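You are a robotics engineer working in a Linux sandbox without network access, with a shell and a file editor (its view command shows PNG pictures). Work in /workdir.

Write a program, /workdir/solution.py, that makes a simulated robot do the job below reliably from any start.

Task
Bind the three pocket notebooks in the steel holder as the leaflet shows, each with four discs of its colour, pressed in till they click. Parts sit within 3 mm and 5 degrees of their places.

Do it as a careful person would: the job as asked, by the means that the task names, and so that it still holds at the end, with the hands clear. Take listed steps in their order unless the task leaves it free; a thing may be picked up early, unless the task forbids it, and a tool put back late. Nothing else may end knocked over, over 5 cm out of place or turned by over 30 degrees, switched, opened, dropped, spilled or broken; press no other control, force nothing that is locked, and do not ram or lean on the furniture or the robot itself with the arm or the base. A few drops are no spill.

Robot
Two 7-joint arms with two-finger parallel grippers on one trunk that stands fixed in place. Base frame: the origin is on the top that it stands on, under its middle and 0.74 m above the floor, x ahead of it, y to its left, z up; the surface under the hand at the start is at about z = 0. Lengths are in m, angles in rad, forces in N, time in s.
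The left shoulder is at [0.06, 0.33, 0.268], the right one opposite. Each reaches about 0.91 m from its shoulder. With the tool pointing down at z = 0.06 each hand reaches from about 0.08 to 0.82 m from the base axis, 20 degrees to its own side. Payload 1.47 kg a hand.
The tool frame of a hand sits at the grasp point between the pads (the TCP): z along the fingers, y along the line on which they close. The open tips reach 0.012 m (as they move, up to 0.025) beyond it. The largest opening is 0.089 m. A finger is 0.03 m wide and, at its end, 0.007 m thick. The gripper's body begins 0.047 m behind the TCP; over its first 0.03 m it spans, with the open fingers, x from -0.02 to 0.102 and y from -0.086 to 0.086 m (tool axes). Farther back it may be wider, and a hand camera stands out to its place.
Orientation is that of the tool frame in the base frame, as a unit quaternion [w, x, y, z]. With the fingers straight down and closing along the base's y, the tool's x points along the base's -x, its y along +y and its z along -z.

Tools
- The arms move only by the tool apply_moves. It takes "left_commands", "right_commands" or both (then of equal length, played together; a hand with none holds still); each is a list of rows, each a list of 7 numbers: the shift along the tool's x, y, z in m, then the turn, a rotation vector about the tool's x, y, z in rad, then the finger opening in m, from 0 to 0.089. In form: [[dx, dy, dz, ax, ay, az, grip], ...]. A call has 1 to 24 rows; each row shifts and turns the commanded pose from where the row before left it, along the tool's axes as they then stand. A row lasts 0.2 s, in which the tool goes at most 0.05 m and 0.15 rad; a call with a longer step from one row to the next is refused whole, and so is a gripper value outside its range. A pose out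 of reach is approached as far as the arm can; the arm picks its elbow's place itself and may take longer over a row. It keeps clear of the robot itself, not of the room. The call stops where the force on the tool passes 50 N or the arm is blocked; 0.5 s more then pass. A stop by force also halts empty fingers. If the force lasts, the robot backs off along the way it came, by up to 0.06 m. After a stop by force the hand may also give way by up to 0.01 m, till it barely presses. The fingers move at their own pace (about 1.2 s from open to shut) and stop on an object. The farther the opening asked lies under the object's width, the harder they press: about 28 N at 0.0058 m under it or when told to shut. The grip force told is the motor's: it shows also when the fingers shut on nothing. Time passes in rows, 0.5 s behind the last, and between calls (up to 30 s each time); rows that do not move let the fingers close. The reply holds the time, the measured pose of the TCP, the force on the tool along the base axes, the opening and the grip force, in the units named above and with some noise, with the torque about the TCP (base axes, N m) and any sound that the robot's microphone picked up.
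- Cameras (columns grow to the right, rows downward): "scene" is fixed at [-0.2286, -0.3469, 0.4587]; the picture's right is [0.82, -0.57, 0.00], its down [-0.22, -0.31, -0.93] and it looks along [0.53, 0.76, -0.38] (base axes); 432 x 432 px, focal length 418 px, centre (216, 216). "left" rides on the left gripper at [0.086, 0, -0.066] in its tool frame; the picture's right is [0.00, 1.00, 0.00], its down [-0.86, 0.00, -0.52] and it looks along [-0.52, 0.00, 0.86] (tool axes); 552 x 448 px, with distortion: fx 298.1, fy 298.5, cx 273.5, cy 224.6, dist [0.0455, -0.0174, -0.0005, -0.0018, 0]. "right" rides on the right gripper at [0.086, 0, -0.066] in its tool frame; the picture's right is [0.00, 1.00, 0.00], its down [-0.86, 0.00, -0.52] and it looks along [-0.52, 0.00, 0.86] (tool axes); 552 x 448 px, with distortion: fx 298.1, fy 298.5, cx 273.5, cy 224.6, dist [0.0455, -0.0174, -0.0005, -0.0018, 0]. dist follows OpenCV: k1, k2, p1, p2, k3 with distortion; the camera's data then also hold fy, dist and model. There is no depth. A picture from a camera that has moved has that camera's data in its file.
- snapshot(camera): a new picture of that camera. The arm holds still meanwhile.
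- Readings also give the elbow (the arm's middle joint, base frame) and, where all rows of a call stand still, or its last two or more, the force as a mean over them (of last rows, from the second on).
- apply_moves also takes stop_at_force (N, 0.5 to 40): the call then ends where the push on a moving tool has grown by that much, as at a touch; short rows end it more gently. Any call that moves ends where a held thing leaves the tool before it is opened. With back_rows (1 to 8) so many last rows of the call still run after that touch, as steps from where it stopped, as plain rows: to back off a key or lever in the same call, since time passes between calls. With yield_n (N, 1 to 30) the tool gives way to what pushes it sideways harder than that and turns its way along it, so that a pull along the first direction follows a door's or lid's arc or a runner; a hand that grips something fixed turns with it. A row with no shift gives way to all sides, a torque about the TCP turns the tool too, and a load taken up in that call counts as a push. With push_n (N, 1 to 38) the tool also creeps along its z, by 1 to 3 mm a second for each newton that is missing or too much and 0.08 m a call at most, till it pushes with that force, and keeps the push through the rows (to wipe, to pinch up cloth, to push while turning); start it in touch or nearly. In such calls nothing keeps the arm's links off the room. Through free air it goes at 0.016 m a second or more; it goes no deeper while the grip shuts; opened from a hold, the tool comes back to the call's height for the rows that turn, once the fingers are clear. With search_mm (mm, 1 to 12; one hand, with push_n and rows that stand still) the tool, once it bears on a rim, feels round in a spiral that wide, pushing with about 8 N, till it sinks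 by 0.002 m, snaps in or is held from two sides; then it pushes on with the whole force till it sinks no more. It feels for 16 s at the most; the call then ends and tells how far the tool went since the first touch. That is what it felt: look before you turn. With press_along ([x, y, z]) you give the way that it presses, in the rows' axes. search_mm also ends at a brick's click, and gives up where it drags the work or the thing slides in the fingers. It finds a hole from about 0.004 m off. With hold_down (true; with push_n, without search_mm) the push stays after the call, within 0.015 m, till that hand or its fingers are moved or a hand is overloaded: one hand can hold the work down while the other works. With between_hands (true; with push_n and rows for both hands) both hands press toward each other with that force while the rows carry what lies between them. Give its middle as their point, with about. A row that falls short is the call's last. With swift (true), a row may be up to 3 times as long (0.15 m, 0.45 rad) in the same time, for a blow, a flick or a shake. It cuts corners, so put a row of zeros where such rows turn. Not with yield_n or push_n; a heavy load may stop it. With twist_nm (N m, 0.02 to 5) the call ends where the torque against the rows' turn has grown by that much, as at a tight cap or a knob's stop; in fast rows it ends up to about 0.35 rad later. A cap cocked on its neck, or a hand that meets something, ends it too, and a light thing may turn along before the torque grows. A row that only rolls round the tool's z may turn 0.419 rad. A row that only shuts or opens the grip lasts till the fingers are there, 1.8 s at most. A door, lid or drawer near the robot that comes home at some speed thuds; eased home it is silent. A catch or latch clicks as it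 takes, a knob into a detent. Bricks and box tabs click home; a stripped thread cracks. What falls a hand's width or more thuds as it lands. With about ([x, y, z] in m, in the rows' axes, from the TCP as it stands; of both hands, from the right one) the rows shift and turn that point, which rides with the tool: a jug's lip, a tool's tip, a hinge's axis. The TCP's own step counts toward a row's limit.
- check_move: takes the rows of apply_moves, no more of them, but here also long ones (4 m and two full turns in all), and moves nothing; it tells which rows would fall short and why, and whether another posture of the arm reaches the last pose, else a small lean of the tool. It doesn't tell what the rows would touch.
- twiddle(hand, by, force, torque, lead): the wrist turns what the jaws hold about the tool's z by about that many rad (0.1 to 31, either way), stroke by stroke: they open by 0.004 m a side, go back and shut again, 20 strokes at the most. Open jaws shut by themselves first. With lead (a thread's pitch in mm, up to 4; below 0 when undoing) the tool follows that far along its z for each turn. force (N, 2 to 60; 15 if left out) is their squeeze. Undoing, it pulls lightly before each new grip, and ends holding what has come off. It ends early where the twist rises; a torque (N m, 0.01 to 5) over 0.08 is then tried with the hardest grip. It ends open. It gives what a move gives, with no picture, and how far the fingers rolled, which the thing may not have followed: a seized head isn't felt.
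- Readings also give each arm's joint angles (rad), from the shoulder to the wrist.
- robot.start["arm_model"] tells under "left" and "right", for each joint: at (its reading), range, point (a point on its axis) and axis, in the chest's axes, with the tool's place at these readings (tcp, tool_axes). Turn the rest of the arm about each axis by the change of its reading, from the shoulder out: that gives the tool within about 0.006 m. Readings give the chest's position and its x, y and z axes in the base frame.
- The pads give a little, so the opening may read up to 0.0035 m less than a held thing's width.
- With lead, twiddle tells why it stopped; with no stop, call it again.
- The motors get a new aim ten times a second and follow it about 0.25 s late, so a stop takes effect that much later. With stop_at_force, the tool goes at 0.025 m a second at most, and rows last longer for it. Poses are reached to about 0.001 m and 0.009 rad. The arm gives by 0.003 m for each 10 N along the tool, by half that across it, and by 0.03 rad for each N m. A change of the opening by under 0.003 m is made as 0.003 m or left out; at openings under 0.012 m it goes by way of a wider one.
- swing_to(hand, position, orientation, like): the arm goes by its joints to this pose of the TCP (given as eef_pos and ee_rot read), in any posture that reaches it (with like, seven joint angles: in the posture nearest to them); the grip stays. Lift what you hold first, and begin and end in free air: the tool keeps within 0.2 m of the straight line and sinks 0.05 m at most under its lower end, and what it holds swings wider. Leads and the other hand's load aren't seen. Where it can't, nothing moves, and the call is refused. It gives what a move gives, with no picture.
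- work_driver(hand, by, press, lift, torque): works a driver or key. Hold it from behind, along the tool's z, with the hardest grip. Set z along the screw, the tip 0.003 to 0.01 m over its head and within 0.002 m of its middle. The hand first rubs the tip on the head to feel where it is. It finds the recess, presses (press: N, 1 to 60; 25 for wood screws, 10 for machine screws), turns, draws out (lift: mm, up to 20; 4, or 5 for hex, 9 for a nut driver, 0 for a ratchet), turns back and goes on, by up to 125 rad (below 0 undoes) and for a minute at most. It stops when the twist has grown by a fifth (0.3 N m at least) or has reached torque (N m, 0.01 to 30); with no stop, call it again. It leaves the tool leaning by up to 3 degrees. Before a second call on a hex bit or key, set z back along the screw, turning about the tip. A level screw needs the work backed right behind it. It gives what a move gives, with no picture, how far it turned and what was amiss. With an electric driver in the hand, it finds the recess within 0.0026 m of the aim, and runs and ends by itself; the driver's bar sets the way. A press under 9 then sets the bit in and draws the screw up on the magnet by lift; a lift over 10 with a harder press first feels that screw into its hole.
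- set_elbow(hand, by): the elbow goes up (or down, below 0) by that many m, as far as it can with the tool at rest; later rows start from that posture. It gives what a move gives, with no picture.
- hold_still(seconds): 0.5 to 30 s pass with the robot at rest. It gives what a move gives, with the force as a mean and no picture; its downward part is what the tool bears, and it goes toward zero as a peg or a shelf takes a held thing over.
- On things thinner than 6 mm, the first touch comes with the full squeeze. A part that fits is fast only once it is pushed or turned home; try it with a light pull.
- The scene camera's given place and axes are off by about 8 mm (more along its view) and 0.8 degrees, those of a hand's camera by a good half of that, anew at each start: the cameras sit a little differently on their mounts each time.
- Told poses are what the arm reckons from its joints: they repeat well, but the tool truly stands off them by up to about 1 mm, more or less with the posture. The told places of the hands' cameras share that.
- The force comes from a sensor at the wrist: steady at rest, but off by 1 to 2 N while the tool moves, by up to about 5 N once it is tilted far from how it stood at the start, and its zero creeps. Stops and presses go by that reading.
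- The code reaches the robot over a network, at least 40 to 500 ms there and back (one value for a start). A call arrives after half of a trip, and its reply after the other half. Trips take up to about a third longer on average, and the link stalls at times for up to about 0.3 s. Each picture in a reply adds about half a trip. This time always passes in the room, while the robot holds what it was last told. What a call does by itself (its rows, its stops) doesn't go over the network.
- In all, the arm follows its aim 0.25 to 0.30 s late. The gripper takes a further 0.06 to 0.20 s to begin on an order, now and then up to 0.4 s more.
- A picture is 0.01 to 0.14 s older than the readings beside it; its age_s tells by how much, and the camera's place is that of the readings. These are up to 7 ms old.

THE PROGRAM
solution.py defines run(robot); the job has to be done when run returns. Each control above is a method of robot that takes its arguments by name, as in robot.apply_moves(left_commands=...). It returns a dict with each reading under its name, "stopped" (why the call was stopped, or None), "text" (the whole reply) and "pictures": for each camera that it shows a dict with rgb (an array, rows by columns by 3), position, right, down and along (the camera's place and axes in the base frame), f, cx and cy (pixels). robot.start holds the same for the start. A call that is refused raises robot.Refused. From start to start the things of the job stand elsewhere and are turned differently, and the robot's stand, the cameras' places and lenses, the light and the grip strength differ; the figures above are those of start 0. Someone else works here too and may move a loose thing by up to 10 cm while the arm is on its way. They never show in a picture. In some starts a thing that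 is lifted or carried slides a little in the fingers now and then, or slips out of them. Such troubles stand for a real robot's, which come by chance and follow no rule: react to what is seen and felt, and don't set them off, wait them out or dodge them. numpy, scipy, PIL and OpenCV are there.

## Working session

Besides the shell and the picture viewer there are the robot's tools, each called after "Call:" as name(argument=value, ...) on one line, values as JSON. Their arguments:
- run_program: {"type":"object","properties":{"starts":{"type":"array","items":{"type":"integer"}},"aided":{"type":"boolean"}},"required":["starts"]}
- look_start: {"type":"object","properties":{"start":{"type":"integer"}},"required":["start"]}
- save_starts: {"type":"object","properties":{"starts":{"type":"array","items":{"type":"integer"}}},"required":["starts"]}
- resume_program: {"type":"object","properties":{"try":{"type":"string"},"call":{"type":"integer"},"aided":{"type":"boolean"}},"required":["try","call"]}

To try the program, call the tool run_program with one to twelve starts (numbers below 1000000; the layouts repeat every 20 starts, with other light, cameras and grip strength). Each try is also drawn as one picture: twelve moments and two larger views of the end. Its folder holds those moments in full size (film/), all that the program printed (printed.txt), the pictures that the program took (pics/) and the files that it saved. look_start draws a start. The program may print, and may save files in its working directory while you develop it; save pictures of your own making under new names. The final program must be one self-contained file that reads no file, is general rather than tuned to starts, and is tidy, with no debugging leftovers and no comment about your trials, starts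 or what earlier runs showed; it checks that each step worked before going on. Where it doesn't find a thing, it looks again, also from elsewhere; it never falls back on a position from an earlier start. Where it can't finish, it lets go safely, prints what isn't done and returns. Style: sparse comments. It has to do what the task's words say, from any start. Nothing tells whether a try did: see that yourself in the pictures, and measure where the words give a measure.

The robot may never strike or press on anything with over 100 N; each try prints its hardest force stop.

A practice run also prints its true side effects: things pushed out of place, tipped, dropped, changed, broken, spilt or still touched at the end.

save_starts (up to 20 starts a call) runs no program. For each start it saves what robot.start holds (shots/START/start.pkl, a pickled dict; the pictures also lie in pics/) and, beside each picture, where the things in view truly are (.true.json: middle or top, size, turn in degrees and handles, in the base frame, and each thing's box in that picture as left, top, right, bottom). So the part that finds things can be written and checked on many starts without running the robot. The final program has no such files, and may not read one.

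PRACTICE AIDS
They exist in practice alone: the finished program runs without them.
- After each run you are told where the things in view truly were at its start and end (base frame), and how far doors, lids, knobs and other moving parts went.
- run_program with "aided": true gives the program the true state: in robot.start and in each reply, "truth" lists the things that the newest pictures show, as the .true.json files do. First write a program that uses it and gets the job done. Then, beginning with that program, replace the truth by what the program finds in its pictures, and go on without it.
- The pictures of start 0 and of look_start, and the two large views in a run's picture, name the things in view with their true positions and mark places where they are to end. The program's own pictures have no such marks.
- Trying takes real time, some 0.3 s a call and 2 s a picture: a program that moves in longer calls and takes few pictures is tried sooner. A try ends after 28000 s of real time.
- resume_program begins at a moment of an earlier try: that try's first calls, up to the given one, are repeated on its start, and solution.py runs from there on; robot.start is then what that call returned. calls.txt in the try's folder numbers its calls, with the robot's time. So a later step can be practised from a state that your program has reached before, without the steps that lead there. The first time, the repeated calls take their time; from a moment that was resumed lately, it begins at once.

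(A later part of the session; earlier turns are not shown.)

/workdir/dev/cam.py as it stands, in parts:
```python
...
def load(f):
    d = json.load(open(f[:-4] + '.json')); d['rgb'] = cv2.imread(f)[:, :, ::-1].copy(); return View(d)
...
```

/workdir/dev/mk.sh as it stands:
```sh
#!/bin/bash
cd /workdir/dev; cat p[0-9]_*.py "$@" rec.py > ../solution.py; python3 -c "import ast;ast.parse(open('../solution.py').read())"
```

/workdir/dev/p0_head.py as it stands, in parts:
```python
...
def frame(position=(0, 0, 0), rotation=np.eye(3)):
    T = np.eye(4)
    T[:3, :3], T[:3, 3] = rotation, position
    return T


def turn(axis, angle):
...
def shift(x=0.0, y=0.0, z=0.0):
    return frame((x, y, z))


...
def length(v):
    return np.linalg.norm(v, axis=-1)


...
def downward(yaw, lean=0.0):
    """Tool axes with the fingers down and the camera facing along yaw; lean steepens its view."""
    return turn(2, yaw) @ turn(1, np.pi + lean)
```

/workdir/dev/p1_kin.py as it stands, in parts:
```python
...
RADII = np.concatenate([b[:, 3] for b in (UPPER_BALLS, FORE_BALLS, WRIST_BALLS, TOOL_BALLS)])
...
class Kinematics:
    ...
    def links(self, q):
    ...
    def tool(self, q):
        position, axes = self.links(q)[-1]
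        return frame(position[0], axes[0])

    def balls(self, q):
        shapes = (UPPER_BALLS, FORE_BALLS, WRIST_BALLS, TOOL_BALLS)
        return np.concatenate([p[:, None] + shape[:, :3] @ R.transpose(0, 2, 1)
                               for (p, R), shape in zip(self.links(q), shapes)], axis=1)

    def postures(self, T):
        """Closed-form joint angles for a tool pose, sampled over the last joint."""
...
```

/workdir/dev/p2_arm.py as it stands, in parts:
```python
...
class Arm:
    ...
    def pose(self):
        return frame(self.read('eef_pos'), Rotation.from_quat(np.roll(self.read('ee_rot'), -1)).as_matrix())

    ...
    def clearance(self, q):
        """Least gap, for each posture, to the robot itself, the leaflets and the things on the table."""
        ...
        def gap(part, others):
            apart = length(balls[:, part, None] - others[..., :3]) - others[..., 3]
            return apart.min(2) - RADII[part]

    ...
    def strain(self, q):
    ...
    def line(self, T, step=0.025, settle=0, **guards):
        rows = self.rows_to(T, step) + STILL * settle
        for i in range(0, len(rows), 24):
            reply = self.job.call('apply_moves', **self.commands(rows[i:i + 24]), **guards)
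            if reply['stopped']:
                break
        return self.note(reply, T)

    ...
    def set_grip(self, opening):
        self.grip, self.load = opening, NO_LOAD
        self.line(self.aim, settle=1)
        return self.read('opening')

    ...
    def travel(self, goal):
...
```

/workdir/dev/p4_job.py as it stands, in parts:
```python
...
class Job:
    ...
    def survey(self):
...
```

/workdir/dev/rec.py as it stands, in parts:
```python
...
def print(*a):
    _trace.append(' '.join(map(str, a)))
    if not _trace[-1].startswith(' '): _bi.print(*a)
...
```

Call:
run_program(starts=[0,4,9,17,18,19], aided=true)

```text
start 0: the program ran to its end; ended at 467 s after 335 calls; force stops 0; side effects: none; picture: runs/011_start0/film.png
truly, at the start (base frame, m): pocket notebook middle [0.279, 0.591, 0.049], turned -68.0 degrees; binding disc middle [0.174, 0.129, 0.026], turned -64.0 degrees; binding disc middle [0.224, 0.026, 0.026], turned -64.0 degrees; binding disc middle [0.263, 0.087, 0.026], turned -64.0 degrees; binding disc middle [0.303, 0.148, 0.026], turned -64.0 degrees; binding disc middle [0.207, 0.06, 0.026], turned -64.0 degrees; binding disc middle [0.23, 0.156, 0.026], turned -64.0 degrees; binding disc middle [0.28, 0.053, 0.026], turned -64.0 degrees; binding disc middle [0.286, 0.182, 0.026], turned -64.0 degrees; binding disc middle [0.191, 0.094, 0.026], turned -64.0 degrees; binding disc middle [0.247, 0.121, 0.026], turned -64.0 degrees; binding disc middle [0.319, 0.114, 0.026], turned -64.0 degrees; binding disc middle [0.335, 0.08, 0.026], turned -64.0 degrees; leaflet middle [0.518, 0.412, 0.133], turned -89.0 degrees; thumb nut middle [0.307, -0.06, 0.017], turned 90.0 degrees; notebook rack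 middle [0.219, 0.567, 0.013], turned -68.0 degrees
truly, at the end (base frame, m): pocket notebook middle [0.172, 0.324, 0.045], turned -90.0 degrees; pocket notebook middle [0.237, 0.324, 0.045], turned -90.0 degrees; pocket notebook middle [0.302, 0.325, 0.045], turned -90.0 degrees; binding disc middle [0.172, 0.362, 0.088], turned -90.0 degrees; binding disc middle [0.172, 0.312, 0.088], turned -90.0 degrees; binding disc middle [0.172, 0.286, 0.088], turned -90.0 degrees; binding disc middle [0.172, 0.337, 0.088], turned 90.0 degrees; binding disc middle [0.237, 0.312, 0.088], turned -90.0 degrees; binding disc middle [0.237, 0.362, 0.088], turned -90.0 degrees; binding disc middle [0.237, 0.286, 0.088], turned -90.0 degrees; binding disc middle [0.237, 0.337, 0.088], turned 90.0 degrees; binding disc middle [0.302, 0.337, 0.088], turned -90.0 degrees; binding disc middle [0.302, 0.286, 0.088], turned -90.0 degrees; binding disc middle [0.302, 0.312, 0.088], turned -90.0 degrees; binding disc middle [0.302, 0.363, 0.088], turned 90.0 degrees; short punch pin middle [0.302, -0.307, 0.03], turned -90.0 degrees
done

start 4: the program ran to its end; ended at 78 s after 45 calls; force stops 0; side effects: pocket red is still touched; picture: runs/011_start4/film.png
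truly, at the start (base frame, m): pocket notebook middle [0.306, 0.195, 0.049], turned -83.0 degrees; pocket notebook middle [0.371, 0.203, 0.049], turned -83.0 degrees; pocket notebook middle [0.242, 0.188, 0.049], turned -83.0 degrees; binding disc middle [0.151, -0.181, 0.026], turned -74.0 degrees; binding disc middle [0.182, -0.291, 0.026], turned -74.0 degrees; binding disc middle [0.231, -0.237, 0.026], turned -74.0 degrees; binding disc middle [0.28, -0.184, 0.026], turned -74.0 degrees; binding disc middle [0.171, -0.254, 0.026], turned -74.0 degrees; binding disc middle [0.21, -0.164, 0.026], turned -74.0 degrees; binding disc middle [0.241, -0.274, 0.026], turned -74.0 degrees; binding disc middle [0.27, -0.147, 0.026], turned -74.0 degrees; binding disc middle [0.161, -0.218, 0.026], turned -74.0 degrees; binding disc middle [0.221, -0.201, 0.026], turned -74.0 degrees; binding disc middle [0.291, -0.221, 0.026], turned -74.0 degrees; binding disc middle [0.301, -0.257, 0.026], turned -74.0 degrees; leaflet middle [0.543, -0.15, 0.133], turned -79.0 degrees
truly, at the end (base frame, m): pocket notebook middle [0.223, -0.025, 0.045], turned -90.0 degrees; pocket notebook middle [0.371, 0.203, 0.049], turned -83.0 degrees; pocket notebook middle [0.242, 0.188, 0.049], turned -83.0 degrees; binding disc middle [0.151, -0.181, 0.026], turned -74.0 degrees; binding disc middle [0.182, -0.291, 0.026], turned -74.0 degrees; binding disc middle [0.231, -0.237, 0.026], turned -74.0 degrees; binding disc middle [0.28, -0.184, 0.026], turned -74.0 degrees; binding disc middle [0.171, -0.254, 0.026], turned -74.0 degrees; binding disc middle [0.21, -0.164, 0.026], turned -74.0 degrees; binding disc middle [0.241, -0.274, 0.026], turned -74.0 degrees; binding disc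 middle [0.27, -0.147, 0.026], turned -74.0 degrees; binding disc middle [0.161, -0.218, 0.026], turned -74.0 degrees; binding disc middle [0.221, -0.201, 0.026], turned -74.0 degrees; binding disc middle [0.291, -0.221, 0.026], turned -74.0 degrees; binding disc middle [0.301, -0.257, 0.026], turned -74.0 degrees; disc rack middle [0.225, -0.22, 0.01], turned -74.0 degrees
TROUBLE not down 0 0

start 9: the program ran to its end; ended at 236 s after 155 calls; force stops 0; side effects: none; picture: runs/011_start9/film.png
truly, at the start (base frame, m): pocket notebook middle [0.165, 0.58, 0.049], turned -86.0 degrees; pocket notebook middle [0.229, 0.584, 0.049], turned -86.0 degrees; pocket notebook middle [0.1, 0.576, 0.049], turned -86.0 degrees; binding disc middle [0.116, 0.197, 0.026], turned -71.0 degrees; binding disc middle [0.246, 0.202, 0.026], turned -71.0 degrees; binding disc middle [0.175, 0.217, 0.026], turned -71.0 degrees; binding disc middle [0.233, 0.238, 0.026], turned -71.0 degrees; binding disc middle [0.129, 0.161, 0.026], turned -71.0 degrees; binding disc middle [0.187, 0.181, 0.026], turned -71.0 degrees; binding disc middle [0.258, 0.166, 0.026], turned -71.0 degrees; binding disc middle [0.271, 0.13, 0.026], turned -71.0 degrees; thumb nut middle [0.357, -0.01, 0.017], turned 90.0 degrees; thumb nut middle [0.357, -0.07, 0.017], turned 90.0 degrees; urethane buffer middle [0.297, -0.01, 0.02], turned -90.0 degrees; leaflet middle [0.55, 0.282, 0.133], turned -95.0 degrees; short punch pin middle [0.352, -0.149, 0.03], turned -90.0 degrees
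truly, at the end (base frame, m): pocket notebook middle [0.221, 0.375, 0.045], turned -90.0 degrees; pocket notebook middle [0.287, 0.375, 0.045], turned -90.0 degrees; pocket notebook middle [0.352, 0.375, 0.045], turned -90.0 degrees; binding disc middle [0.116, 0.197, 0.026], turned -71.0 degrees; binding disc middle [0.221, 0.337, 0.088], turned -90.0 degrees; binding disc middle [0.221, 0.388, 0.088], turned -90.0 degrees; binding disc middle [0.221, 0.362, 0.088], turned -90.0 degrees; binding disc middle [0.141, 0.125, 0.026], turned -71.0 degrees; binding disc middle [0.175, 0.218, 0.026], turned -71.0 degrees; binding disc middle [0.212, 0.11, 0.026], turned -71.0 degrees; binding disc middle [0.233, 0.238, 0.026], turned -71.0 degrees; binding disc middle [0.129, 0.161, 0.026], turned -71.0 degrees; binding disc middle [0.187, 0.182, 0.026], turned -71.0 degrees; binding disc middle [0.258, 0.166, 0.026], turned -71.0 degrees; binding disc middle [0.271, 0.13, 0.026], turned -71.0 degrees; disc rack middle [0.192, 0.163, 0.01], turned -71.0 degrees
TROUBLE no arm gets there 3 3

start 17: the program ran to its end; ended at 521 s after 354 calls; force stops 0; side effects: none; picture: runs/011_start17/film.png
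truly, at the start (base frame, m): pocket notebook middle [0.165, 0.132, 0.049], turned -63.0 degrees; pocket notebook middle [0.223, 0.161, 0.049], turned -63.0 degrees; pocket notebook middle [0.107, 0.102, 0.049], turned -63.0 degrees; binding disc middle [0.291, -0.237, 0.026], turned -78.0 degrees; binding disc middle [0.299, -0.274, 0.026], turned -78.0 degrees; binding disc middle [0.307, -0.311, 0.026], turned -78.0 degrees; short punch pin middle [0.352, -0.549, 0.03], turned -90.0 degrees; leaflet middle [0.532, 0.039, 0.133], turned -94.0 degrees; thumb nut middle [0.357, -0.47, 0.017], turned 90.0 degrees; long punch pin middle [0.352, -0.585, 0.032], turned -90.0 degrees; thumb nut middle [0.357, -0.41, 0.017], turned 90.0 degrees; urethane buffer middle [0.297, -0.47, 0.02], turned -90.0 degrees; urethane buffer middle [0.297, -0.41, 0.02], turned -90.0 degrees; long punch pin middle [0.352, -0.621, 0.032], turned -90.0 degrees; peg board middle [0.297, -0.44, 0.011], turned -90.0 degrees; short punch pin middle [0.352, -0.657, 0.03], turned -90.0 degrees
truly, at the end (base frame, m): pocket notebook middle [0.222, -0.026, 0.045], turned -90.0 degrees; pocket notebook middle [0.287, -0.025, 0.045], turned -90.0 degrees; pocket notebook middle [0.352, -0.024, 0.045], turned -90.0 degrees; binding disc middle [0.222, -0.013, 0.088], turned -90.0 degrees; binding disc middle [0.222, 0.012, 0.088], turned -90.0 degrees; binding disc middle [0.222, -0.038, 0.088], turned -90.0 degrees; binding disc middle [0.222, -0.064, 0.088], turned -90.0 degrees; binding disc middle [0.287, 0.013, 0.088], turned -90.0 degrees; binding disc middle [0.287, -0.038, 0.088], turned -90.0 degrees; binding disc middle [0.287, -0.013, 0.088], turned -90.0 degrees; binding disc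 middle [0.287, -0.063, 0.088], turned -90.0 degrees; binding disc middle [0.352, -0.062, 0.088], turned -90.0 degrees; binding disc middle [0.352, -0.037, 0.088], turned 90.0 degrees; short punch pin middle [0.352, -0.549, 0.03], turned -90.0 degrees; long punch pin middle [0.352, -0.585, 0.032], turned -90.0 degrees; long punch pin middle [0.352, -0.621, 0.032], turned -90.0 degrees
done

start 18: the program ran to its end; ended at 208 s after 127 calls; force stops 0; side effects: disc red2 is still touched; picture: runs/011_start18/film.png
truly, at the start (base frame, m): pocket notebook middle [0.237, 0.292, 0.049], turned -115.0 degrees; pocket notebook middle [0.296, 0.265, 0.049], turned -115.0 degrees; pocket notebook middle [0.178, 0.32, 0.049], turned -115.0 degrees; binding disc middle [0.106, -0.073, 0.026], turned -82.0 degrees; binding disc middle [0.121, -0.186, 0.026], turned -82.0 degrees; binding disc middle [0.178, -0.14, 0.026], turned -82.0 degrees; binding disc middle [0.234, -0.094, 0.026], turned -82.0 degrees; binding disc middle [0.116, -0.148, 0.026], turned -82.0 degrees; binding disc middle [0.168, -0.065, 0.026], turned -82.0 degrees; binding disc middle [0.183, -0.178, 0.026], turned -82.0 degrees; binding disc middle [0.229, -0.057, 0.026], turned -82.0 degrees; binding disc middle [0.111, -0.111, 0.026], turned -82.0 degrees; binding disc middle [0.173, -0.103, 0.026], turned -82.0 degrees; binding disc middle [0.239, -0.132, 0.026], turned -82.0 degrees; binding disc middle [0.244, -0.17, 0.026], turned -82.0 degrees; leaflet middle [0.555, -0.022, 0.133], turned -75.0 degrees
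truly, at the end (base frame, m): pocket notebook middle [0.222, 0.074, 0.045], turned -90.0 degrees; pocket notebook middle [0.287, 0.075, 0.045], turned -90.0 degrees; pocket notebook middle [0.352, 0.074, 0.045], turned -90.0 degrees; binding disc middle [0.106, -0.073, 0.026], turned -82.0 degrees; binding disc middle [0.121, -0.186, 0.026], turned -82.0 degrees; binding disc middle [0.223, 0.061, 0.094], turned -90.0 degrees; binding disc middle [0.223, 0.036, 0.088], turned -90.0 degrees; binding disc middle [0.116, -0.148, 0.026], turned -82.0 degrees; binding disc middle [0.168, -0.065, 0.026], turned -82.0 degrees; binding disc middle [0.183, -0.178, 0.026], turned -82.0 degrees; binding disc middle [0.229, -0.057, 0.026], turned -82.0 degrees; binding disc middle [0.111, -0.111, 0.026], turned -82.0 degrees; binding disc middle [0.173, -0.103, 0.026], turned -82.0 degrees; binding disc middle [0.239, -0.132, 0.026], turned -82.0 degrees; binding disc middle [0.244, -0.17, 0.026], turned -82.0 degrees; disc rack middle [0.174, -0.122, 0.01], turned -82.0 degrees
TROUBLE disc stands high 3 1

start 19: the program ran to its end; ended at 72 s after 39 calls; force stops 0; side effects: pocket red is still touched; picture: runs/011_start19/film.png
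truly, at the start (base frame, m): pocket notebook middle [0.19, 0.482, 0.049], turned -64.0 degrees; pocket notebook middle [0.248, 0.511, 0.049], turned -64.0 degrees; pocket notebook middle [0.131, 0.453, 0.049], turned -64.0 degrees; binding disc middle [0.19, 0.178, 0.026], turned -104.0 degrees; binding disc middle [0.162, 0.068, 0.026], turned -104.0 degrees; binding disc middle [0.232, 0.089, 0.026], turned -104.0 degrees; binding disc middle [0.301, 0.111, 0.026], turned -104.0 degrees; binding disc middle [0.172, 0.105, 0.026], turned -104.0 degrees; binding disc middle [0.251, 0.163, 0.026], turned -104.0 degrees; binding disc middle [0.222, 0.053, 0.026], turned -104.0 degrees; binding disc middle [0.311, 0.148, 0.026], turned -104.0 degrees; binding disc middle [0.181, 0.142, 0.026], turned -104.0 degrees; binding disc middle [0.241, 0.126, 0.026], turned -104.0 degrees; binding disc middle [0.292, 0.074, 0.026], turned -104.0 degrees; binding disc middle [0.282, 0.037, 0.026], turned -104.0 degrees; thumb nut middle [0.357, -0.06, 0.017], turned 90.0 degrees
truly, at the end (base frame, m): pocket notebook middle [0.222, 0.326, 0.072], turned -90.0 degrees; pocket notebook middle [0.248, 0.511, 0.049], turned -64.0 degrees; pocket notebook middle [0.131, 0.453, 0.049], turned -64.0 degrees; binding disc middle [0.19, 0.178, 0.026], turned -104.0 degrees; binding disc middle [0.162, 0.068, 0.026], turned -104.0 degrees; binding disc middle [0.232, 0.089, 0.026], turned -104.0 degrees; binding disc middle [0.301, 0.111, 0.026], turned -104.0 degrees; binding disc middle [0.172, 0.105, 0.026], turned -104.0 degrees; binding disc middle [0.251, 0.163, 0.026], turned -104.0 degrees; binding disc middle [0.222, 0.053, 0.026], turned -104.0 degrees; binding disc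 middle [0.311, 0.148, 0.026], turned -104.0 degrees; binding disc middle [0.181, 0.142, 0.026], turned -104.0 degrees; binding disc middle [0.241, 0.126, 0.026], turned -104.0 degrees; binding disc middle [0.292, 0.074, 0.026], turned -104.0 degrees; binding disc middle [0.282, 0.037, 0.026], turned -104.0 degrees; notebook rack middle [0.19, 0.482, 0.013], turned -64.0 degrees
TROUBLE not down 0 0
```

```bash
cd /workdir; for s in 4 19; do echo == $s; sed -n '/calibrated/,$p' runs/011_start$s/trace.txt | cut -c1-220| head -24; done; echo == 18; tail -22 runs/011_start18/trace.txt | cut -c1-220; echo == 9; sed -n '/DISC red 3/,$p' runs/011_start9/trace.txt | cut -c1-200 | head -24
```

```text
== 4
    calibrated right 0.8890784982935154 [-0.0002 -0.0034  0.0023 -0.0055  0.0069  0.0065] [ 0.287  -0.0253  0.    ] -0.0004991241920962132
  #28 apply r t49 2  [0.2505, 0.0086, 0.1862] F [0.1, -0.2, 0.0] op 0.0284 0.1  
  #29 swing r t53 0  [0.3061, 0.1947, 0.1881] F [-0.2, 0.0, -0.1] op 0.0284 0.0 q [1.07, 0.4, 0.08, 1.63, -0.04, 1.12, -0.52] dq 0.04 
  #30 check_move every row is in reach
  #31 apply r t56 5  [0.3063, 0.1949, 0.1256] F [-0.2, 0.1, 0.1] op 0.0284 0.1  
  #32 snapshot right
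    racked [-0.0002 -0.0003  0.    ] 0.0010648444044600996 1.0
  #33 apply r t59 10 {'stop_at_force': 6} [0.3065, 0.1945, 0.0778] F [-0.1, 0.0, 0.0] op 0.0284 0.0  
  #34 apply r t61 2  [0.3067, 0.1956, 0.078] F [-0.3, 0.1, 0.0] op 0.0108 27.8  
  #35 apply r t62 4  [0.3065, 0.195, 0.0985] F [0.0, 0.0, -0.8] op 0.0108 28.1  
  #36 apply r t64 4  [0.306, 0.1946, 0.1839] F [-0.1, 0.1, -0.9] op 0.0108 27.8  
  #37 swing r t66 0  [0.2184, -0.0239, 0.1844] F [0.1, 0.2, -0.7] op 0.0108 27.6 q [1.02, -0.37, 0.07, 2.54, 0.03, 0.98, -0.5] dq 0.02 
  #38 check_move every row is in reach
  #39 apply r t68 5  [0.2226, -0.0246, 0.129] F [-0.1, -0.1, -0.6] op 0.0108 27.8  
  #40 snapshot right
    in hand [ 0.0007 -0.001  -0.0038] [-0.0249  0.     -0.    ] 0.8571428571428571 [ 0.222  -0.0258  0.1   ] [('pock', [0.223, -0.025, 0.097], -90.0, 0)]
    holder [ 0.0001 -0.0002  0.    ] -0.0013570109228331357 0.9086021505376344
  #41 apply r t72 13 {'stop_at_force': 5} [0.2224, -0.0247, 0.0785] F [-1.5, -0.1, -0.4] op 0.0108 28.3  
  #42 apply r t74 13 {'stop_at_force': 3} [0.2224, -0.024, 0.0772] F [-0.7, -0.3, 0.1] op 0.0108 28.1  {'stopped': 'stopped in row 4 (right hand): touch'}
    top at [ 0.2217 -0.0249  0.0852]
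TROUBLE not down 0 0
  #43 hold_ r t78 0 {'seconds': 3} [0.2227, -0.0242, 0.0771] F [-2.6, 0.2, 0.3] op 0.0112 28.2  
  #44 snapshot left
  #45 snapshot right
== 19
    calibrated left 0.9077181208053692 [ 0.0011  0.0031 -0.0049  0.0053  0.0026 -0.0035] [0.2873 0.3254 0.    ] 0.0007556551372450853
  #23 apply l t42 2  [0.2546, 0.2917, 0.1862] F [0.1, 0.3, 0.0] op 0.0281 0.1  
  #24 swing l t47 0  [0.1749, 0.5125, 0.1895] F [-0.3, -0.3, 0.0] op 0.0281 0.0 q [-1.11, -0.57, -0.22, 2.66, 0.22, 1.41, -2.46] dq 0.06 
  #25 check_move every row is in reach
  #26 apply l t49 5  [0.175, 0.5117, 0.1278] F [0.2, -0.1, 0.2] op 0.0281 0.1  
  #27 snapshot left
    racked [-0.0004 -0.0004  0.    ] -0.0027308684695376284 0.9428571428571428
  #28 apply l t53 10 {'stop_at_force': 6} [0.175, 0.5123, 0.0797] F [-0.1, -0.1, -0.1] op 0.0281 0.1  
  #29 apply l t55 2  [0.175, 0.5123, 0.0798] F [-0.2, -0.1, -0.1] op 0.0108 27.9  
  #30 apply l t57 4  [0.175, 0.5118, 0.0996] F [0.2, 0.1, -0.7] op 0.0108 27.8  
  #31 apply l t59 4  [0.1751, 0.5114, 0.1868] F [0.1, 0.1, -0.5] op 0.0108 27.7  
  #32 swing l t60 0  [0.2216, 0.3567, 0.1855] F [-0.1, 0.1, -0.6] op 0.0108 28.2 q [-0.79, -0.91, 0.05, 2.88, 0.4, 1.55, -2.42] dq 0.07 
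  #33 check_move every row is in reach
  #34 apply l t63 5  [0.2224, 0.3586, 0.1305] F [-0.1, 0.1, -0.8] op 0.0108 27.6  
  #35 snapshot left
    in hand [ 0.0003 -0.0019 -0.0037] [ 0.0794 -0.     -0.    ] 0.86 [0.2217 0.325  0.0997] [('pock', [0.222, 0.326, 0.096], -90.0, 4)]
    holder [-0.0005 -0.      0.    ] 6.660664109924846e-05 0.88125
  #36 apply l t66 13 {'stop_at_force': 5} [0.2226, 0.3594, 0.1063] F [-0.3, -0.2, 0.5] op 0.0108 28.2  {'stopped': 'stopped in row 8 (left hand): touch'}
    top at [0.2223 0.3256 0.1125]
TROUBLE not down 0 0
  #37 hold_ r t70 0 {'seconds': 3} [0.3543, -0.39, 0.3281] F [-0.3, 0.0, 0.4] op 0.0888 0.0  
  #38 snapshot left
  #39 snapshot right
== 18
  #111 check_move every row is in reach
  #112 apply l t186 5  [0.1774, -0.1401, 0.0935] F [-0.1, -0.4, -0.1] op 0.0181 0.1  
  #113 snapshot left
    seat [-0.0004 -0.0003  0.    ] 0.7896908 [ 0.1773 -0.1404  0.026 ] [('bind', [0.178, -0.14, 0.026], -82.0, 6)]
  #114 apply l t187 1  [0.177, -0.1403, 0.0721] F [-0.1, -0.1, -0.4] op 0.0181 0.1  
  #115 apply l t189 6 {'stop_at_force': 6} [0.1773, -0.1401, 0.0519] F [0.1, -0.2, -0.3] op 0.0181 0.0  
  #116 apply l t191 2  [0.1772, -0.1401, 0.0519] F [0.1, -0.2, -0.4] op 0.0051 26.8  
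  #117 apply l t193 4  [0.1775, -0.1408, 0.0637] F [0.3, -0.1, -0.4] op 0.0049 26.0  
  #118 apply l t195 4  [0.1775, -0.1401, 0.1586] F [0.3, -0.3, -0.4] op 0.0049 26.5  
  #119 swing l t196 0  [0.2222, 0.0629, 0.1576] F [0.2, -0.2, -0.3] op 0.0049 26.0 q [0.99, -0.46, 0.04, 2.69, 0.02, 0.9, -2.13] dq 0.01 
  #120 check_move every row is in reach
  #121 apply l t198 3  [0.2218, 0.0626, 0.1413] F [0.0, -0.3, -0.1] op 0.0049 26.4  
  #122 snapshot left
    in hand [0.2224 0.0622 0.1156] [('bind', [0.223, 0.062, 0.115], -90.0, 5)]
    book [ 0.0003 -0.0014  0.    ] [0.     0.     0.0071] 0.8428571428571429
  #123 apply l t200 1  [0.222, 0.061, 0.1331] F [0.2, -0.2, -0.3] op 0.0049 26.2  
  #124 apply l t203 21 {'stop_at_force': 3} [0.2224, 0.0612, 0.1198] F [0.1, 0.5, -0.4] op 0.0049 26.5  {'stopped': 'stopped in row 14 (left hand): touch'}
    touch [0.0002 0.0002 0.0119] [0.1, 0.5, -0.4] None
TROUBLE disc stands high 3 1
  #125 hold_ r t207 0 {'seconds': 3} [0.354, -0.3894, 0.3282] F [0.3, 0.2, -0.2] op 0.0281 0.0  
  #126 snapshot left
  #127 snapshot right
== 9
    DISC red 3 left 3 [ 2.9746  0.6854 -0.     -0.15  ]
  #147 swing l t227 0  [0.44, 0.2206, 0.3031] F [-1.2, 0.6, 0.1] op 0.0179 0.1 q [-0.06, -0.85, 0.3, 2.87, -1.36, 0.1, 0.22] dq 0.01 
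  #148 swing_to REFUSED it found no way there; nothing moved {'hand': 'left', 'position': [0.11495454968188056, 0.19734527865882368, 0.1574999999999999], 'like': [0.12426137571473284, -0.7604328806964
  #149 swing l t229 0  [0.2794, 0.0827, 0.1975] F [-0.4, 0.5, -0.1] op 0.0179 0.0 q [0.03, -0.82, 0.52, 2.84, -2.04, -0.46, 0.55] dq 0.02 
  #150 swing_to REFUSED it found no way there; nothing moved {'hand': 'left', 'position': [0.11495454968188056, 0.19734527865882368, 0.1574999999999999], 'like': [0.12426137571473284, -0.7604328806964
  #151 swing l t231 0  [0.1492, 0.1037, 0.1997] F [0.1, 0.1, 0.0] op 0.0179 0.0 q [0.15, -0.86, 0.47, 2.77, -2.35, -0.95, 0.6] dq 0.01 
  #152 swing_to REFUSED it found no way there; nothing moved {'hand': 'left', 'position': [0.11495454968188056, 0.19734527865882368, 0.1574999999999999], 'like': [0.12426137571473284, -0.7604328806964
    shunned left [0.115  0.1973 0.0515] [ 0.1243 -0.7604  0.6213  2.7846 -2.6657 -1.0667  0.6935] [0.0065]
TROUBLE no arm gets there 3 3
  #153 hold_ r t235 0 {'seconds': 3} [0.354, -0.3896, 0.3276] F [0.0, -0.3, 0.0] op 0.0888 0.0  
  #154 snapshot left
  #155 snapshot right
```

```bash
cd /workdir/dev; cat > x_probe.py <<'E'

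def run(robot):
    job = Job(robot); job.survey()
    arm = job.arms[0]; arm.set_grip(0.022); out = []; rng = np.random.default_rng(int(robot.start['left_eef_pos'][0] * 1e4))
    shown = 0
    for it in range(3000):
        if len(out) >= 60: break
        a = rng.uniform(-0.1, 0.3); way = turn(2, a) @ X
        R = downward(rng.uniform(-np.pi, np.pi), rng.uniform(-.5, .9)); z = rng.uniform(0.06, 0.2)
        def at(r): return frame([*(arm.kin.shoulder + r * way)[:2], z], R)
        qs = arm.kin.postures(at(r := rng.uniform(0.09, 0.2)))
        if not len(qs) or job.gap(at(r), .03) < .03 or job.gap(at(r + .05), .03) < .03: continue
        g = arm.clearance(qs); qs = qs[(g > 0) & (g < 0.008) & (arm.strain(qs) < 3.5) & ((abs(qs[:, 4]) > 1.5) == (len(out) % 2 == 0))]
        if not len(qs): continue
        q = qs[arm.strain(qs).argmin()]
        pre = arm.kin.postures(at(r + 0.035))
        if not len(pre): continue
        pre = pre[length(pre - q).argmin()]
        if length(pre - q) > 0.6: continue
        try:
            arm.travel(pre)
        except Trouble as e:
            out.append(('refused', pre, q)); continue
        arm.line(at(r - 0.03), 0.008, settle=2)
        if shown < 1: print(job.state['text'][-420:], job.state['stopped'], arm.pose[:3, 3], at(r - 0.03)[:3, 3])
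        out.append(([v for k, v in job.state.items() if 'short' in k or 'stopped' in k], arm.joints, q))
        arm.line(at(r + 0.06), settle=2)
        if shown < 3: print('back', arm.pose[:3, 3] - at(r + 0.06)[:3, 3]); shown += 1
    import pickle; pickle.dump(out, open('probe.pkl', 'wb'))
E
./mk.sh x_probe.py
```

```text
(no output)
```

Call:
run_program(starts=[17], aided=true)

```text
start 17: the program ran to its end; ended at 562 s after 268 calls; force stops 1, the hardest at 61 N; side effects: none; picture: runs/012_start17/film.png
truly, at the start (base frame, m): pocket notebook middle [0.165, 0.132, 0.049], turned -63.0 degrees; pocket notebook middle [0.223, 0.161, 0.049], turned -63.0 degrees; pocket notebook middle [0.107, 0.102, 0.049], turned -63.0 degrees; binding disc middle [0.291, -0.237, 0.026], turned -78.0 degrees; binding disc middle [0.299, -0.274, 0.026], turned -78.0 degrees; binding disc middle [0.307, -0.311, 0.026], turned -78.0 degrees; short punch pin middle [0.352, -0.549, 0.03], turned -90.0 degrees; leaflet middle [0.532, 0.039, 0.133], turned -94.0 degrees; thumb nut middle [0.357, -0.47, 0.017], turned 90.0 degrees; long punch pin middle [0.352, -0.585, 0.032], turned -90.0 degrees; thumb nut middle [0.357, -0.41, 0.017], turned 90.0 degrees; urethane buffer middle [0.297, -0.47, 0.02], turned -90.0 degrees; urethane buffer middle [0.297, -0.41, 0.02], turned -90.0 degrees; long punch pin middle [0.352, -0.621, 0.032], turned -90.0 degrees; peg board middle [0.297, -0.44, 0.011], turned -90.0 degrees; short punch pin middle [0.352, -0.657, 0.03], turned -90.0 degrees
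truly, at the end (base frame, m): pocket notebook middle [0.165, 0.132, 0.049], turned -63.0 degrees; pocket notebook middle [0.223, 0.161, 0.049], turned -63.0 degrees; pocket notebook middle [0.107, 0.102, 0.049], turned -63.0 degrees; binding disc middle [0.162, -0.226, 0.026], turned -78.0 degrees; binding disc middle [0.186, -0.337, 0.026], turned -78.0 degrees; binding disc middle [0.239, -0.287, 0.026], turned -78.0 degrees; binding disc middle [0.291, -0.237, 0.026], turned -78.0 degrees; binding disc middle [0.178, -0.3, 0.026], turned -78.0 degrees; binding disc middle [0.222, -0.213, 0.026], turned -78.0 degrees; binding disc middle [0.247, -0.324, 0.026], turned -78.0 degrees; binding disc middle [0.283, -0.2, 0.026], turned -78.0 degrees; binding disc middle [0.17, -0.263, 0.026], turned -78.0 degrees; binding disc middle [0.23, -0.25, 0.026], turned -78.0 degrees; binding disc middle [0.299, -0.274, 0.026], turned -78.0 degrees; binding disc middle [0.307, -0.311, 0.026], turned -78.0 degrees; short punch pin middle [0.352, -0.549, 0.03], turned -90.0 degrees
rce: [0.44, -0.03, 0.0]
right_wrist_torque: [0.0, 0.07, 0.0]
right_opening: 0.0888
right_finger_force: 0.0
right_joint angles: [-0.679, -0.616, -0.014, 2.304, -0.007, 1.45, 0.009]
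right_elbow: [-0.039, -0.2511, 0.5369]
left joints allow a turn about the tool's z of: [1.92, -0.175]
chest position: [-0.0001, -0.0001, 0.2679]
chest axes: [[1.0, 0.0, 0.0], [0.0, 1.0, 0.0], [0.0, 0.0, 1.0]]
head pan, tilt: [-0.073, 1.185] None [0.2232 0.3275 0.1448] [0.2228 0.3277 0.1454]
back [ 0.0003 -0.0005 -0.0006]
back [ 0.001  -0.0003 -0.0008]
back [-0.0002 -0.0007 -0.0002]
```

```bash
cd /workdir/dev; grep -n -B3 -A3 "stopped" ../runs/012_start17/trace.txt | cut -c1-330 | head -30; grep -m3 -A1 "short" ../runs/012_start17/trace.txt | cut -c1-500; cat > t4.py <<'E'
from off import *
log=pickle.load(open('../runs/012_start17/log.pkl','rb'))
class R: start=log[0][2]
job=Job(R); job.state=[r for n,k,r in log if isinstance(r,dict) and 'clock' in r][-1]; job.holder=shift(.287,-.025); job.room=[-.6,.6]
arm=job.arms[0]
for k,q,q0 in pickle.load(open('../runs/012_start17/probe.pkl','rb')):
    T=arm.kin.tool(q); b=arm.kin.balls(q)[0]
    col=(length(np.c_[b[:,:2]-arm.kin.shoulder[:2],(b[:,2]-.27).clip(0)])-.055-RADII)[10:]
    up=(length(b[8:,None]-b[:3])-.055).min(1)-RADII[8:]
    print(q.round(1),'%.3f'%arm.clearance(q)[0],'col',col.argmin(),'%.3f'%col.min(),'up',up.argmin()-2,'%.3f'%up.min(),'z%.2f'%T[2,3],str(k)[:70])
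E
python3 t4.py
```

```text
155-  #133 apply l t290 5  [0.2567, 0.3713, 0.1663] F [0.1, -0.6, -0.4] op 0.0226 0.1  {'head pan, tilt': [-0.073, 1.185]}
156-  #134 swing l t292 0  [0.6136, 0.0778, 0.4439] F [0.4, -0.2, -0.7] op 0.0226 0.0 q [-1.21, -0.83, 1.2, 1.91, -1.8, -0.22, -1.09] dq 0.01 {'head pan, tilt': [-0.073, 1.185]}
157-  #135 swing l t295 0  [0.591, -0.2346, 0.4443] F [0.3, -0.2, -0.4] op 0.0226 0.0 q [-1.83, -0.72, 2.71, 1.21, -1.73, 1.03, -0.25] dq 1.11 {'head pan, tilt': [-0.073, 1.185]}
158:  #136 swing l t296 0  [0.6481, 0.0121, 0.3152] F [0.4, -0.1, 0.4] op 0.0226 0.0 q [-1.74, -0.78, 2.35, 1.5, -1.15, 1.19, -0.31] dq 0.74 {'stopped': 'stopped (left hand): the force on the tool passed its limit at 61 N (the readings are from after the stop)', 'head pan, tilt': [-0.073, 1.185], 'stops so far': '1, the hardest 
159-  #137 swing l t298 0  [0.6382, 0.234, 0.3162] F [0.0, -0.5, -0.4] op 0.0226 0.1 q [-1.35, -0.66, 1.41, 2.16, -1.84, 0.14, 0.46] dq 0.06 {'head pan, tilt': [-0.073, 1.185], 'stops so far': '1, the hardest at 61 N'}
160-  #138 swing_to REFUSED it found no way there; nothing moved {'hand': 'left', 'position': [0.23554286804182917, 0.3139201244578863, 0.16636770906716325], 'like': [-0.9955557756758107, -0.6735679888745159, 0.43962068785385355, 2.7939819605975815, -2.546262984383078, -1.0348978531845523, 1.3392138131285138], 'orientation': [0.
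161-  #139 swing l t300 0  [0.4924, 0.308, 0.2963] F [-0.2, -0.6, 0.2] op 0.0226 0.1 q [-1.09, -0.7, 0.86, 2.31, -2.32, -0.52, 0.63] dq 0.05 {'head pan, tilt': [-0.073, 1.185], 'stops so far': '1, the hardest at 61 N'}
[-0.8 -0.6  0.3  2.8 -2.7 -0.9 -1.7] 0.026 col 0 0.026 up 0 0.026 z0.14 [None]
[-0.7 -1.1  0.8  2.8  0.4  1.5  2.3] -0.003 col 2 0.017 up 2 0.017 z0.16 [None]
[-0.8  0.5  1.2  2.5  2.3 -1.1  0. ] 0.066 col 5 0.100 up 2 0.139 z0.09 refused
[-0.7 -1.2  0.5  3.   0.4  1.3  0.6] -0.004 col 5 0.064 up 1 0.068 z0.17 refused
[-0.7 -0.6  0.4  2.7 -3.  -1.1  2.2] 0.008 col 1 0.008 up 1 0.008 z0.18 [None]
[ 0.2 -0.9 -0.6  3.  -0.4  1.  -1.4] 0.085 col 4 0.085 up 0 0.105 z0.12 refused
[-1.2 -0.9  0.8  2.7 -2.7 -1.1  0.6] 0.037 col 4 0.037 up 4 0.051 z0.17 refused
[ 0.3 -0.9  0.2  3.  -0.2  1.5  2.5] -0.007 col 5 -0.007 up 2 0.032 z0.13 [None]
[-0.9 -0.4  0.4  2.9 -2.8 -0.6  2.3] 0.015 col 1 0.014 up 0 0.030 z0.07 [None]
[-0.8 -0.9  1.2  2.8  0.4  1.6  2.3] -0.000 col 2 0.015 up 2 0.016 z0.12 [None]
[-1.1  0.4  1.6  2.7  2.5 -0.8  0.2] 0.039 col 2 0.038 up 2 0.072 z0.07 refused
[ 0.3 -1.1  0.2  2.9 -0.1  1.6  2.5] -0.002 col 5 -0.002 up 2 0.009 z0.18 [None]
[-0.3 -0.4 -0.   2.7 -2.9 -1.   1.1] 0.026 col 4 0.026 up 4 0.041 z0.17 [None]
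[-0.1 -0.7  0.4  3.1  0.1  1.1  2.7] 0.001 col 2 0.001 up 2 0.034 z0.07 [None]
[ 0.9 -0.4 -0.7  2.8  2.7 -0.6  0.2] 0.006 col 2 0.004 up 2 0.051 z0.09 [None]
[ 0.3 -1.6  0.5  3.1 -0.   1.6  1.5] -0.004 col 5 -0.005 up 1 0.001 z0.19 [None]
[ 0.7 -0.5 -0.6  2.6  2.7 -1.1 -0.4] 0.034 col 5 0.034 up 5 0.049 z0.17 [None]
[-1.7 -1.7  0.5  3.   0.9  2.1  1.1] 0.029 col 0 0.041 up 0 0.042 z0.19 refused
[-0.2 -0.2  0.   2.7 -3.  -0.9  0.3] 0.005 col 2 0.004 up 2 0.012 z0.13 [None]
[-0.6 -1.4  0.4  3.1  0.5  1.4  1.4] 0.015 col 5 0.035 up 0 0.043 z0.14 [None]
[ 1.  -0.4 -0.6  3.   2.6 -0.6 -1. ] -0.000 col 5 -0.000 up -2 0.019 z0.06 [None]
[-1.  -0.8  1.   3.   0.7  0.9 -1.1] 0.046 col 1 0.099 up 0 0.118 z0.07 refused
[-0.7 -0.4  0.2  3.  -2.6 -0.6 -1.7] 0.007 col 2 0.007 up -2 0.008 z0.07 [None]
[-1.2 -1.3  0.8  2.8  0.7  1.8  3. ] -0.031 col 2 0.069 up 2 0.069 z0.18 [None]
[-1.7 -0.6  1.2  2.5 -2.8 -1.3  2.6] 0.070 col 1 0.070 up 1 0.070 z0.19 [None]
[ 0.8 -0.6 -0.   2.8 -0.3  1.7  2.8] 0.000 col 5 -0.000 up 2 0.032 z0.16 [None]
[-1.1 -0.6  0.7  2.6 -2.8 -1.1  2.2] 0.037 col 1 0.037 up 1 0.037 z0.17 [None]
[-0.6 -1.3  0.9  2.9  0.6  1.3  1. ] -0.009 col 5 0.089 up 5 0.102 z0.16 refused
[-0.7 -0.7  0.5  2.7 -3.  -1.  -1.7] -0.004 col 5 -0.005 up 1 0.017 z0.17 [None]
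[-1.5 -1.3  1.1  2.7  0.9  1.9 -0.3] 0.034 col 5 0.077 up 1 0.098 z0.13 refused
[-1.  -0.7  0.4  2.8 -2.5 -1.   1.3] 0.035 col 1 0.037 up 1 0.037 z0.17 refused
[-0.7 -1.3  0.2  3.   0.2  1.7  0. ] -0.004 col 1 0.009 up 1 0.009 z0.18 [None]
[ 1.3 -0.4 -0.6  2.9  2.6 -0.8  2.8] -0.003 col 4 -0.003 up 0 0.027 z0.09 [None]
[ 0.1 -0.9 -0.5  2.8 -0.3  1.4 -2.3] 0.044 col 2 0.044 up 2 0.044 z0.17 refused
[-1.3 -1.   0.7  2.8 -2.4 -1.  -0.5] 0.035 col 2 0.035 up 2 0.046 z0.16 refused
[ 0.4 -1.  -0.3  2.9 -0.2  1.4 -2.8] 0.006 col 2 0.006 up 2 0.006 z0.18 [None]
[ 0.7  0.9 -1.1  2.2 -2.7 -1.5 -0.6] -0.024 col 2 0.097 up 2 0.075 z0.12 refused
[-0.6 -0.9  0.6  3.1  0.5  1.3 -0.2] 0.025 col 1 0.024 up 1 0.057 z0.07 [None]
[-0.6 -0.6  0.1  2.8 -2.9 -0.9  1.4] -0.002 col 4 -0.002 up 0 0.004 z0.15 [None]
[-1.6 -1.4  0.9  2.7  0.8  2.   2.6] 0.036 col 2 0.067 up 2 0.067 z0.18 refused
[-1.5 -0.6  1.   2.8 -2.5 -0.9  2.8] 0.040 col 1 0.039 up 0 0.054 z0.09 refused
[-0.8 -1.1  0.5  2.8  0.2  1.8 -0.3] 0.004 col 1 0.013 up 1 0.014 z0.20 [None]
[ 0.5 -0.6 -0.4  2.7  2.8 -1.  -1.6] 0.022 col 5 0.021 up 1 0.023 z0.17 [None]
[-0.1 -0.9 -0.4  2.9  0.   1.5  0.8] 0.026 col 5 0.026 up 1 0.044 z0.16 [None]
[-1.6 -0.9  0.9  2.6 -2.6 -1.2  1.3] 0.051 col 4 0.050 up 4 0.056 z0.19 refused
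[ 0.2 -1.  -0.3  2.8 -0.1  1.6 -2.7] -0.007 col 2 0.000 up 2 0.001 z0.19 [None]
[-1.1 -0.6  0.8  2.7 -2.7 -1.   2.4] 0.043 col 1 0.042 up 1 0.046 z0.14 refused
[ 0.4 -0.5 -0.7  2.7 -0.   1.7 -2.8] 0.025 col 2 0.027 up 2 0.028 z0.17 [None]
[ 0.9 -0.2 -0.9  2.6  2.8 -0.8 -0.6] 0.079 col 5 0.078 up 0 0.096 z0.10 refused
[-0.1 -0.9  0.3  3.   0.1  1.3  2.7] -0.006 col 2 -0.006 up 2 0.003 z0.12 [None]
[-1.1 -0.9  0.6  2.7 -2.6 -1.  -0.1] 0.037 col 2 0.037 up 2 0.040 z0.19 refused
[-0.5 -1.3  0.7  3.1  0.5  1.3  1.7] 0.031 col 5 0.038 up 0 0.058 z0.12 [None]
[ 1.3 -0.3 -0.9  2.7  2.8 -1.   0.1] -0.003 col 2 -0.003 up 2 0.003 z0.13 [None]
[-0.  -0.9 -0.4  2.8 -0.   1.7 -2.6] -0.007 col 2 0.003 up 2 0.004 z0.19 [None]
[-1.2 -0.5  0.8  2.7 -2.8 -1.   2.2] 0.032 col 1 0.032 up 1 0.035 z0.14 [None]
[-0.9 -0.9  1.3  2.8  0.4  1.5  2.3] 0.005 col 5 0.020 up 2 0.026 z0.11 [None]
[ 1.3 -0.4 -0.4  2.9  2.6 -1.   2.7] -0.001 col 4 -0.001 up 0 0.016 z0.13 [None]
[-0.6 -1.4  0.5  3.   0.4  1.5  1.3] 0.023 col 5 0.022 up 1 0.042 z0.16 [None]
[-1.7 -0.7  1.2  2.6 -2.5 -0.9 -2.1] 0.085 col 5 0.085 up 0 0.106 z0.11 refused
[-0.7 -1.2  0.7  2.9  0.4  1.5  2.1] -0.006 col 2 0.031 up 2 0.031 z0.16 [None]
```

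```bash
cd /workdir/dev; cat > t4.py <<'E'
from off import *
log=pickle.load(open('../runs/012_start17/log.pkl','rb'))
class R: start=log[0][2]
job=Job(R); job.state=[r for n,k,r in log if isinstance(r,dict) and 'clock' in r][-1]; job.holder=shift(.287,-.025); job.room=[-.6,.6]
arm=job.arms[0]
ok=[];bad=[];edge=[]
for d in ('012_start17','011_start9','011_start0','011_start19','009_start6'):
    prev=None
    for n,k,r in pickle.load(open(f'../runs/{d}/log.pkl','rb')):
        if isinstance(r,dict) and 'clock' in r:
            ok.append(r['left_joint angles'])
            if 'left_commands' in k and not r['stopped'] and d[:3]=='012':
                want=np.array(prev['left_eef_pos'])+Rotation.from_quat(np.roll(prev['left_ee_rot'],-1)).apply(np.sum(k['left_commands'],0)[:3])
                e=length(want-r['left_eef_pos'])
                if e>.005: edge.append((r['left_joint angles'],e))
            prev=r
        elif isinstance(r,str) and k.get('hand')=='left' and not any(np.allclose(k['like'],b) for b in bad): bad.append(k['like'])
ok=np.array(ok)
def G(q):
    b=arm.kin.balls(q); (s,U),(e,F),_,_=arm.kin.links(q)
    up=s[:,None]+np.array([[0,0,-.06],[0,0,0],[0,0,.05],[0,0,.1],[0,0,.15],[0,0,.2],[.04,0,.25]])@U.transpose(0,2,1)
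    return length(b[:,6:,None]-up[:,None])-RADII[6:,None]
lo=G(ok).min(0); print(lo.round(3))
for tag,qs in (('edge',[e[0] for e in edge]),('bad',[b for b in bad if abs(ok-b).max(1).min()>.15])):
    for q in qs:
        q=np.array(q); g=G(q)[0]; i=np.unravel_index((g-lo).argmin(),lo.shape)
        if arm.clearance(q)[0]>.004: print(tag,q.round(2),arm.clearance(q).round(3),[int(x) for x in i],'%.3f %.3f'%(g[i],(g-lo)[i]))
E
python3 t4.py
```

```text
[[ 0.098  0.072  0.069  0.085  0.114  0.151  0.175]
 [ 0.052  0.062  0.087  0.122  0.162  0.206  0.238]
 [ 0.071  0.063  0.078  0.107  0.145  0.182  0.199]
 [ 0.05   0.074  0.099  0.128  0.165  0.205  0.214]
 [ 0.01   0.059  0.087  0.124  0.16   0.199  0.208]
 [-0.004  0.056  0.09   0.127  0.168  0.202  0.218]
 [ 0.003  0.056  0.084  0.122  0.149  0.178  0.181]
 [ 0.043  0.085  0.108  0.141  0.181  0.224  0.23 ]
 [ 0.032  0.078  0.117  0.159  0.19   0.226  0.226]
 [ 0.016  0.062  0.103  0.149  0.197  0.245  0.233]]
edge [-0.72 -0.59  0.44  2.69 -3.01 -1.11  2.24] [0.008] [2, 6] 0.199 0.000
edge [ 0.93 -0.39 -0.68  2.79  2.74 -0.64  0.22] [0.006] [1, 6] 0.249 0.011
edge [-0.7  -0.42  0.18  3.01 -2.6  -0.56 -1.74] [0.007] [2, 0] 0.071 0.000
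edge [-1.67 -0.56  1.19  2.46 -2.77 -1.33  2.56] [0.07] [3, 6] 0.214 0.000
edge [-0.57 -0.86  0.61  3.09  0.51  1.28 -0.15] [0.025] [1, 6] 0.239 0.002
edge [-0.8  -1.05  0.47  2.81  0.24  1.82 -0.35] [0.004] [1, 6] 0.248 0.010
edge [ 0.42 -0.48 -0.66  2.71 -0.01  1.68 -2.77] [0.025] [6, 3] 0.136 0.014
edge [-0.92 -0.9   1.32  2.81  0.37  1.53  2.29] [0.005] [1, 6] 0.248 0.011
bad [-1.15 -0.85  0.78  2.68 -2.66 -1.06  0.64] [0.037] [2, 6] 0.203 0.004
bad [-0.96 -0.8   0.97  2.98  0.72  0.95 -1.06] [0.046] [1, 6] 0.242 0.005
bad [-1.   -0.67  0.44  2.79 -2.55 -1.03  1.34] [0.035] [2, 6] 0.201 0.002
bad [-1.32 -0.97  0.73  2.79 -2.39 -1.   -0.47] [0.035] [2, 6] 0.204 0.005
bad [-1.57 -1.45  0.94  2.66  0.82  1.97  2.65] [0.036] [6, 3] 0.137 0.014
bad [-1.5  -0.57  1.05  2.79 -2.48 -0.91  2.78] [0.04] [2, 6] 0.207 0.008
bad [-1.14 -0.58  0.83  2.7  -2.69 -0.99  2.42] [0.043] [2, 6] 0.204 0.005
bad [-1.05 -0.88  0.62  2.69 -2.63 -0.99 -0.08] [0.037] [2, 6] 0.205 0.006
bad [ 0.12 -0.76  0.62  2.78 -2.67 -1.07  0.69] [0.006] [2, 6] 0.199 -0.000
```

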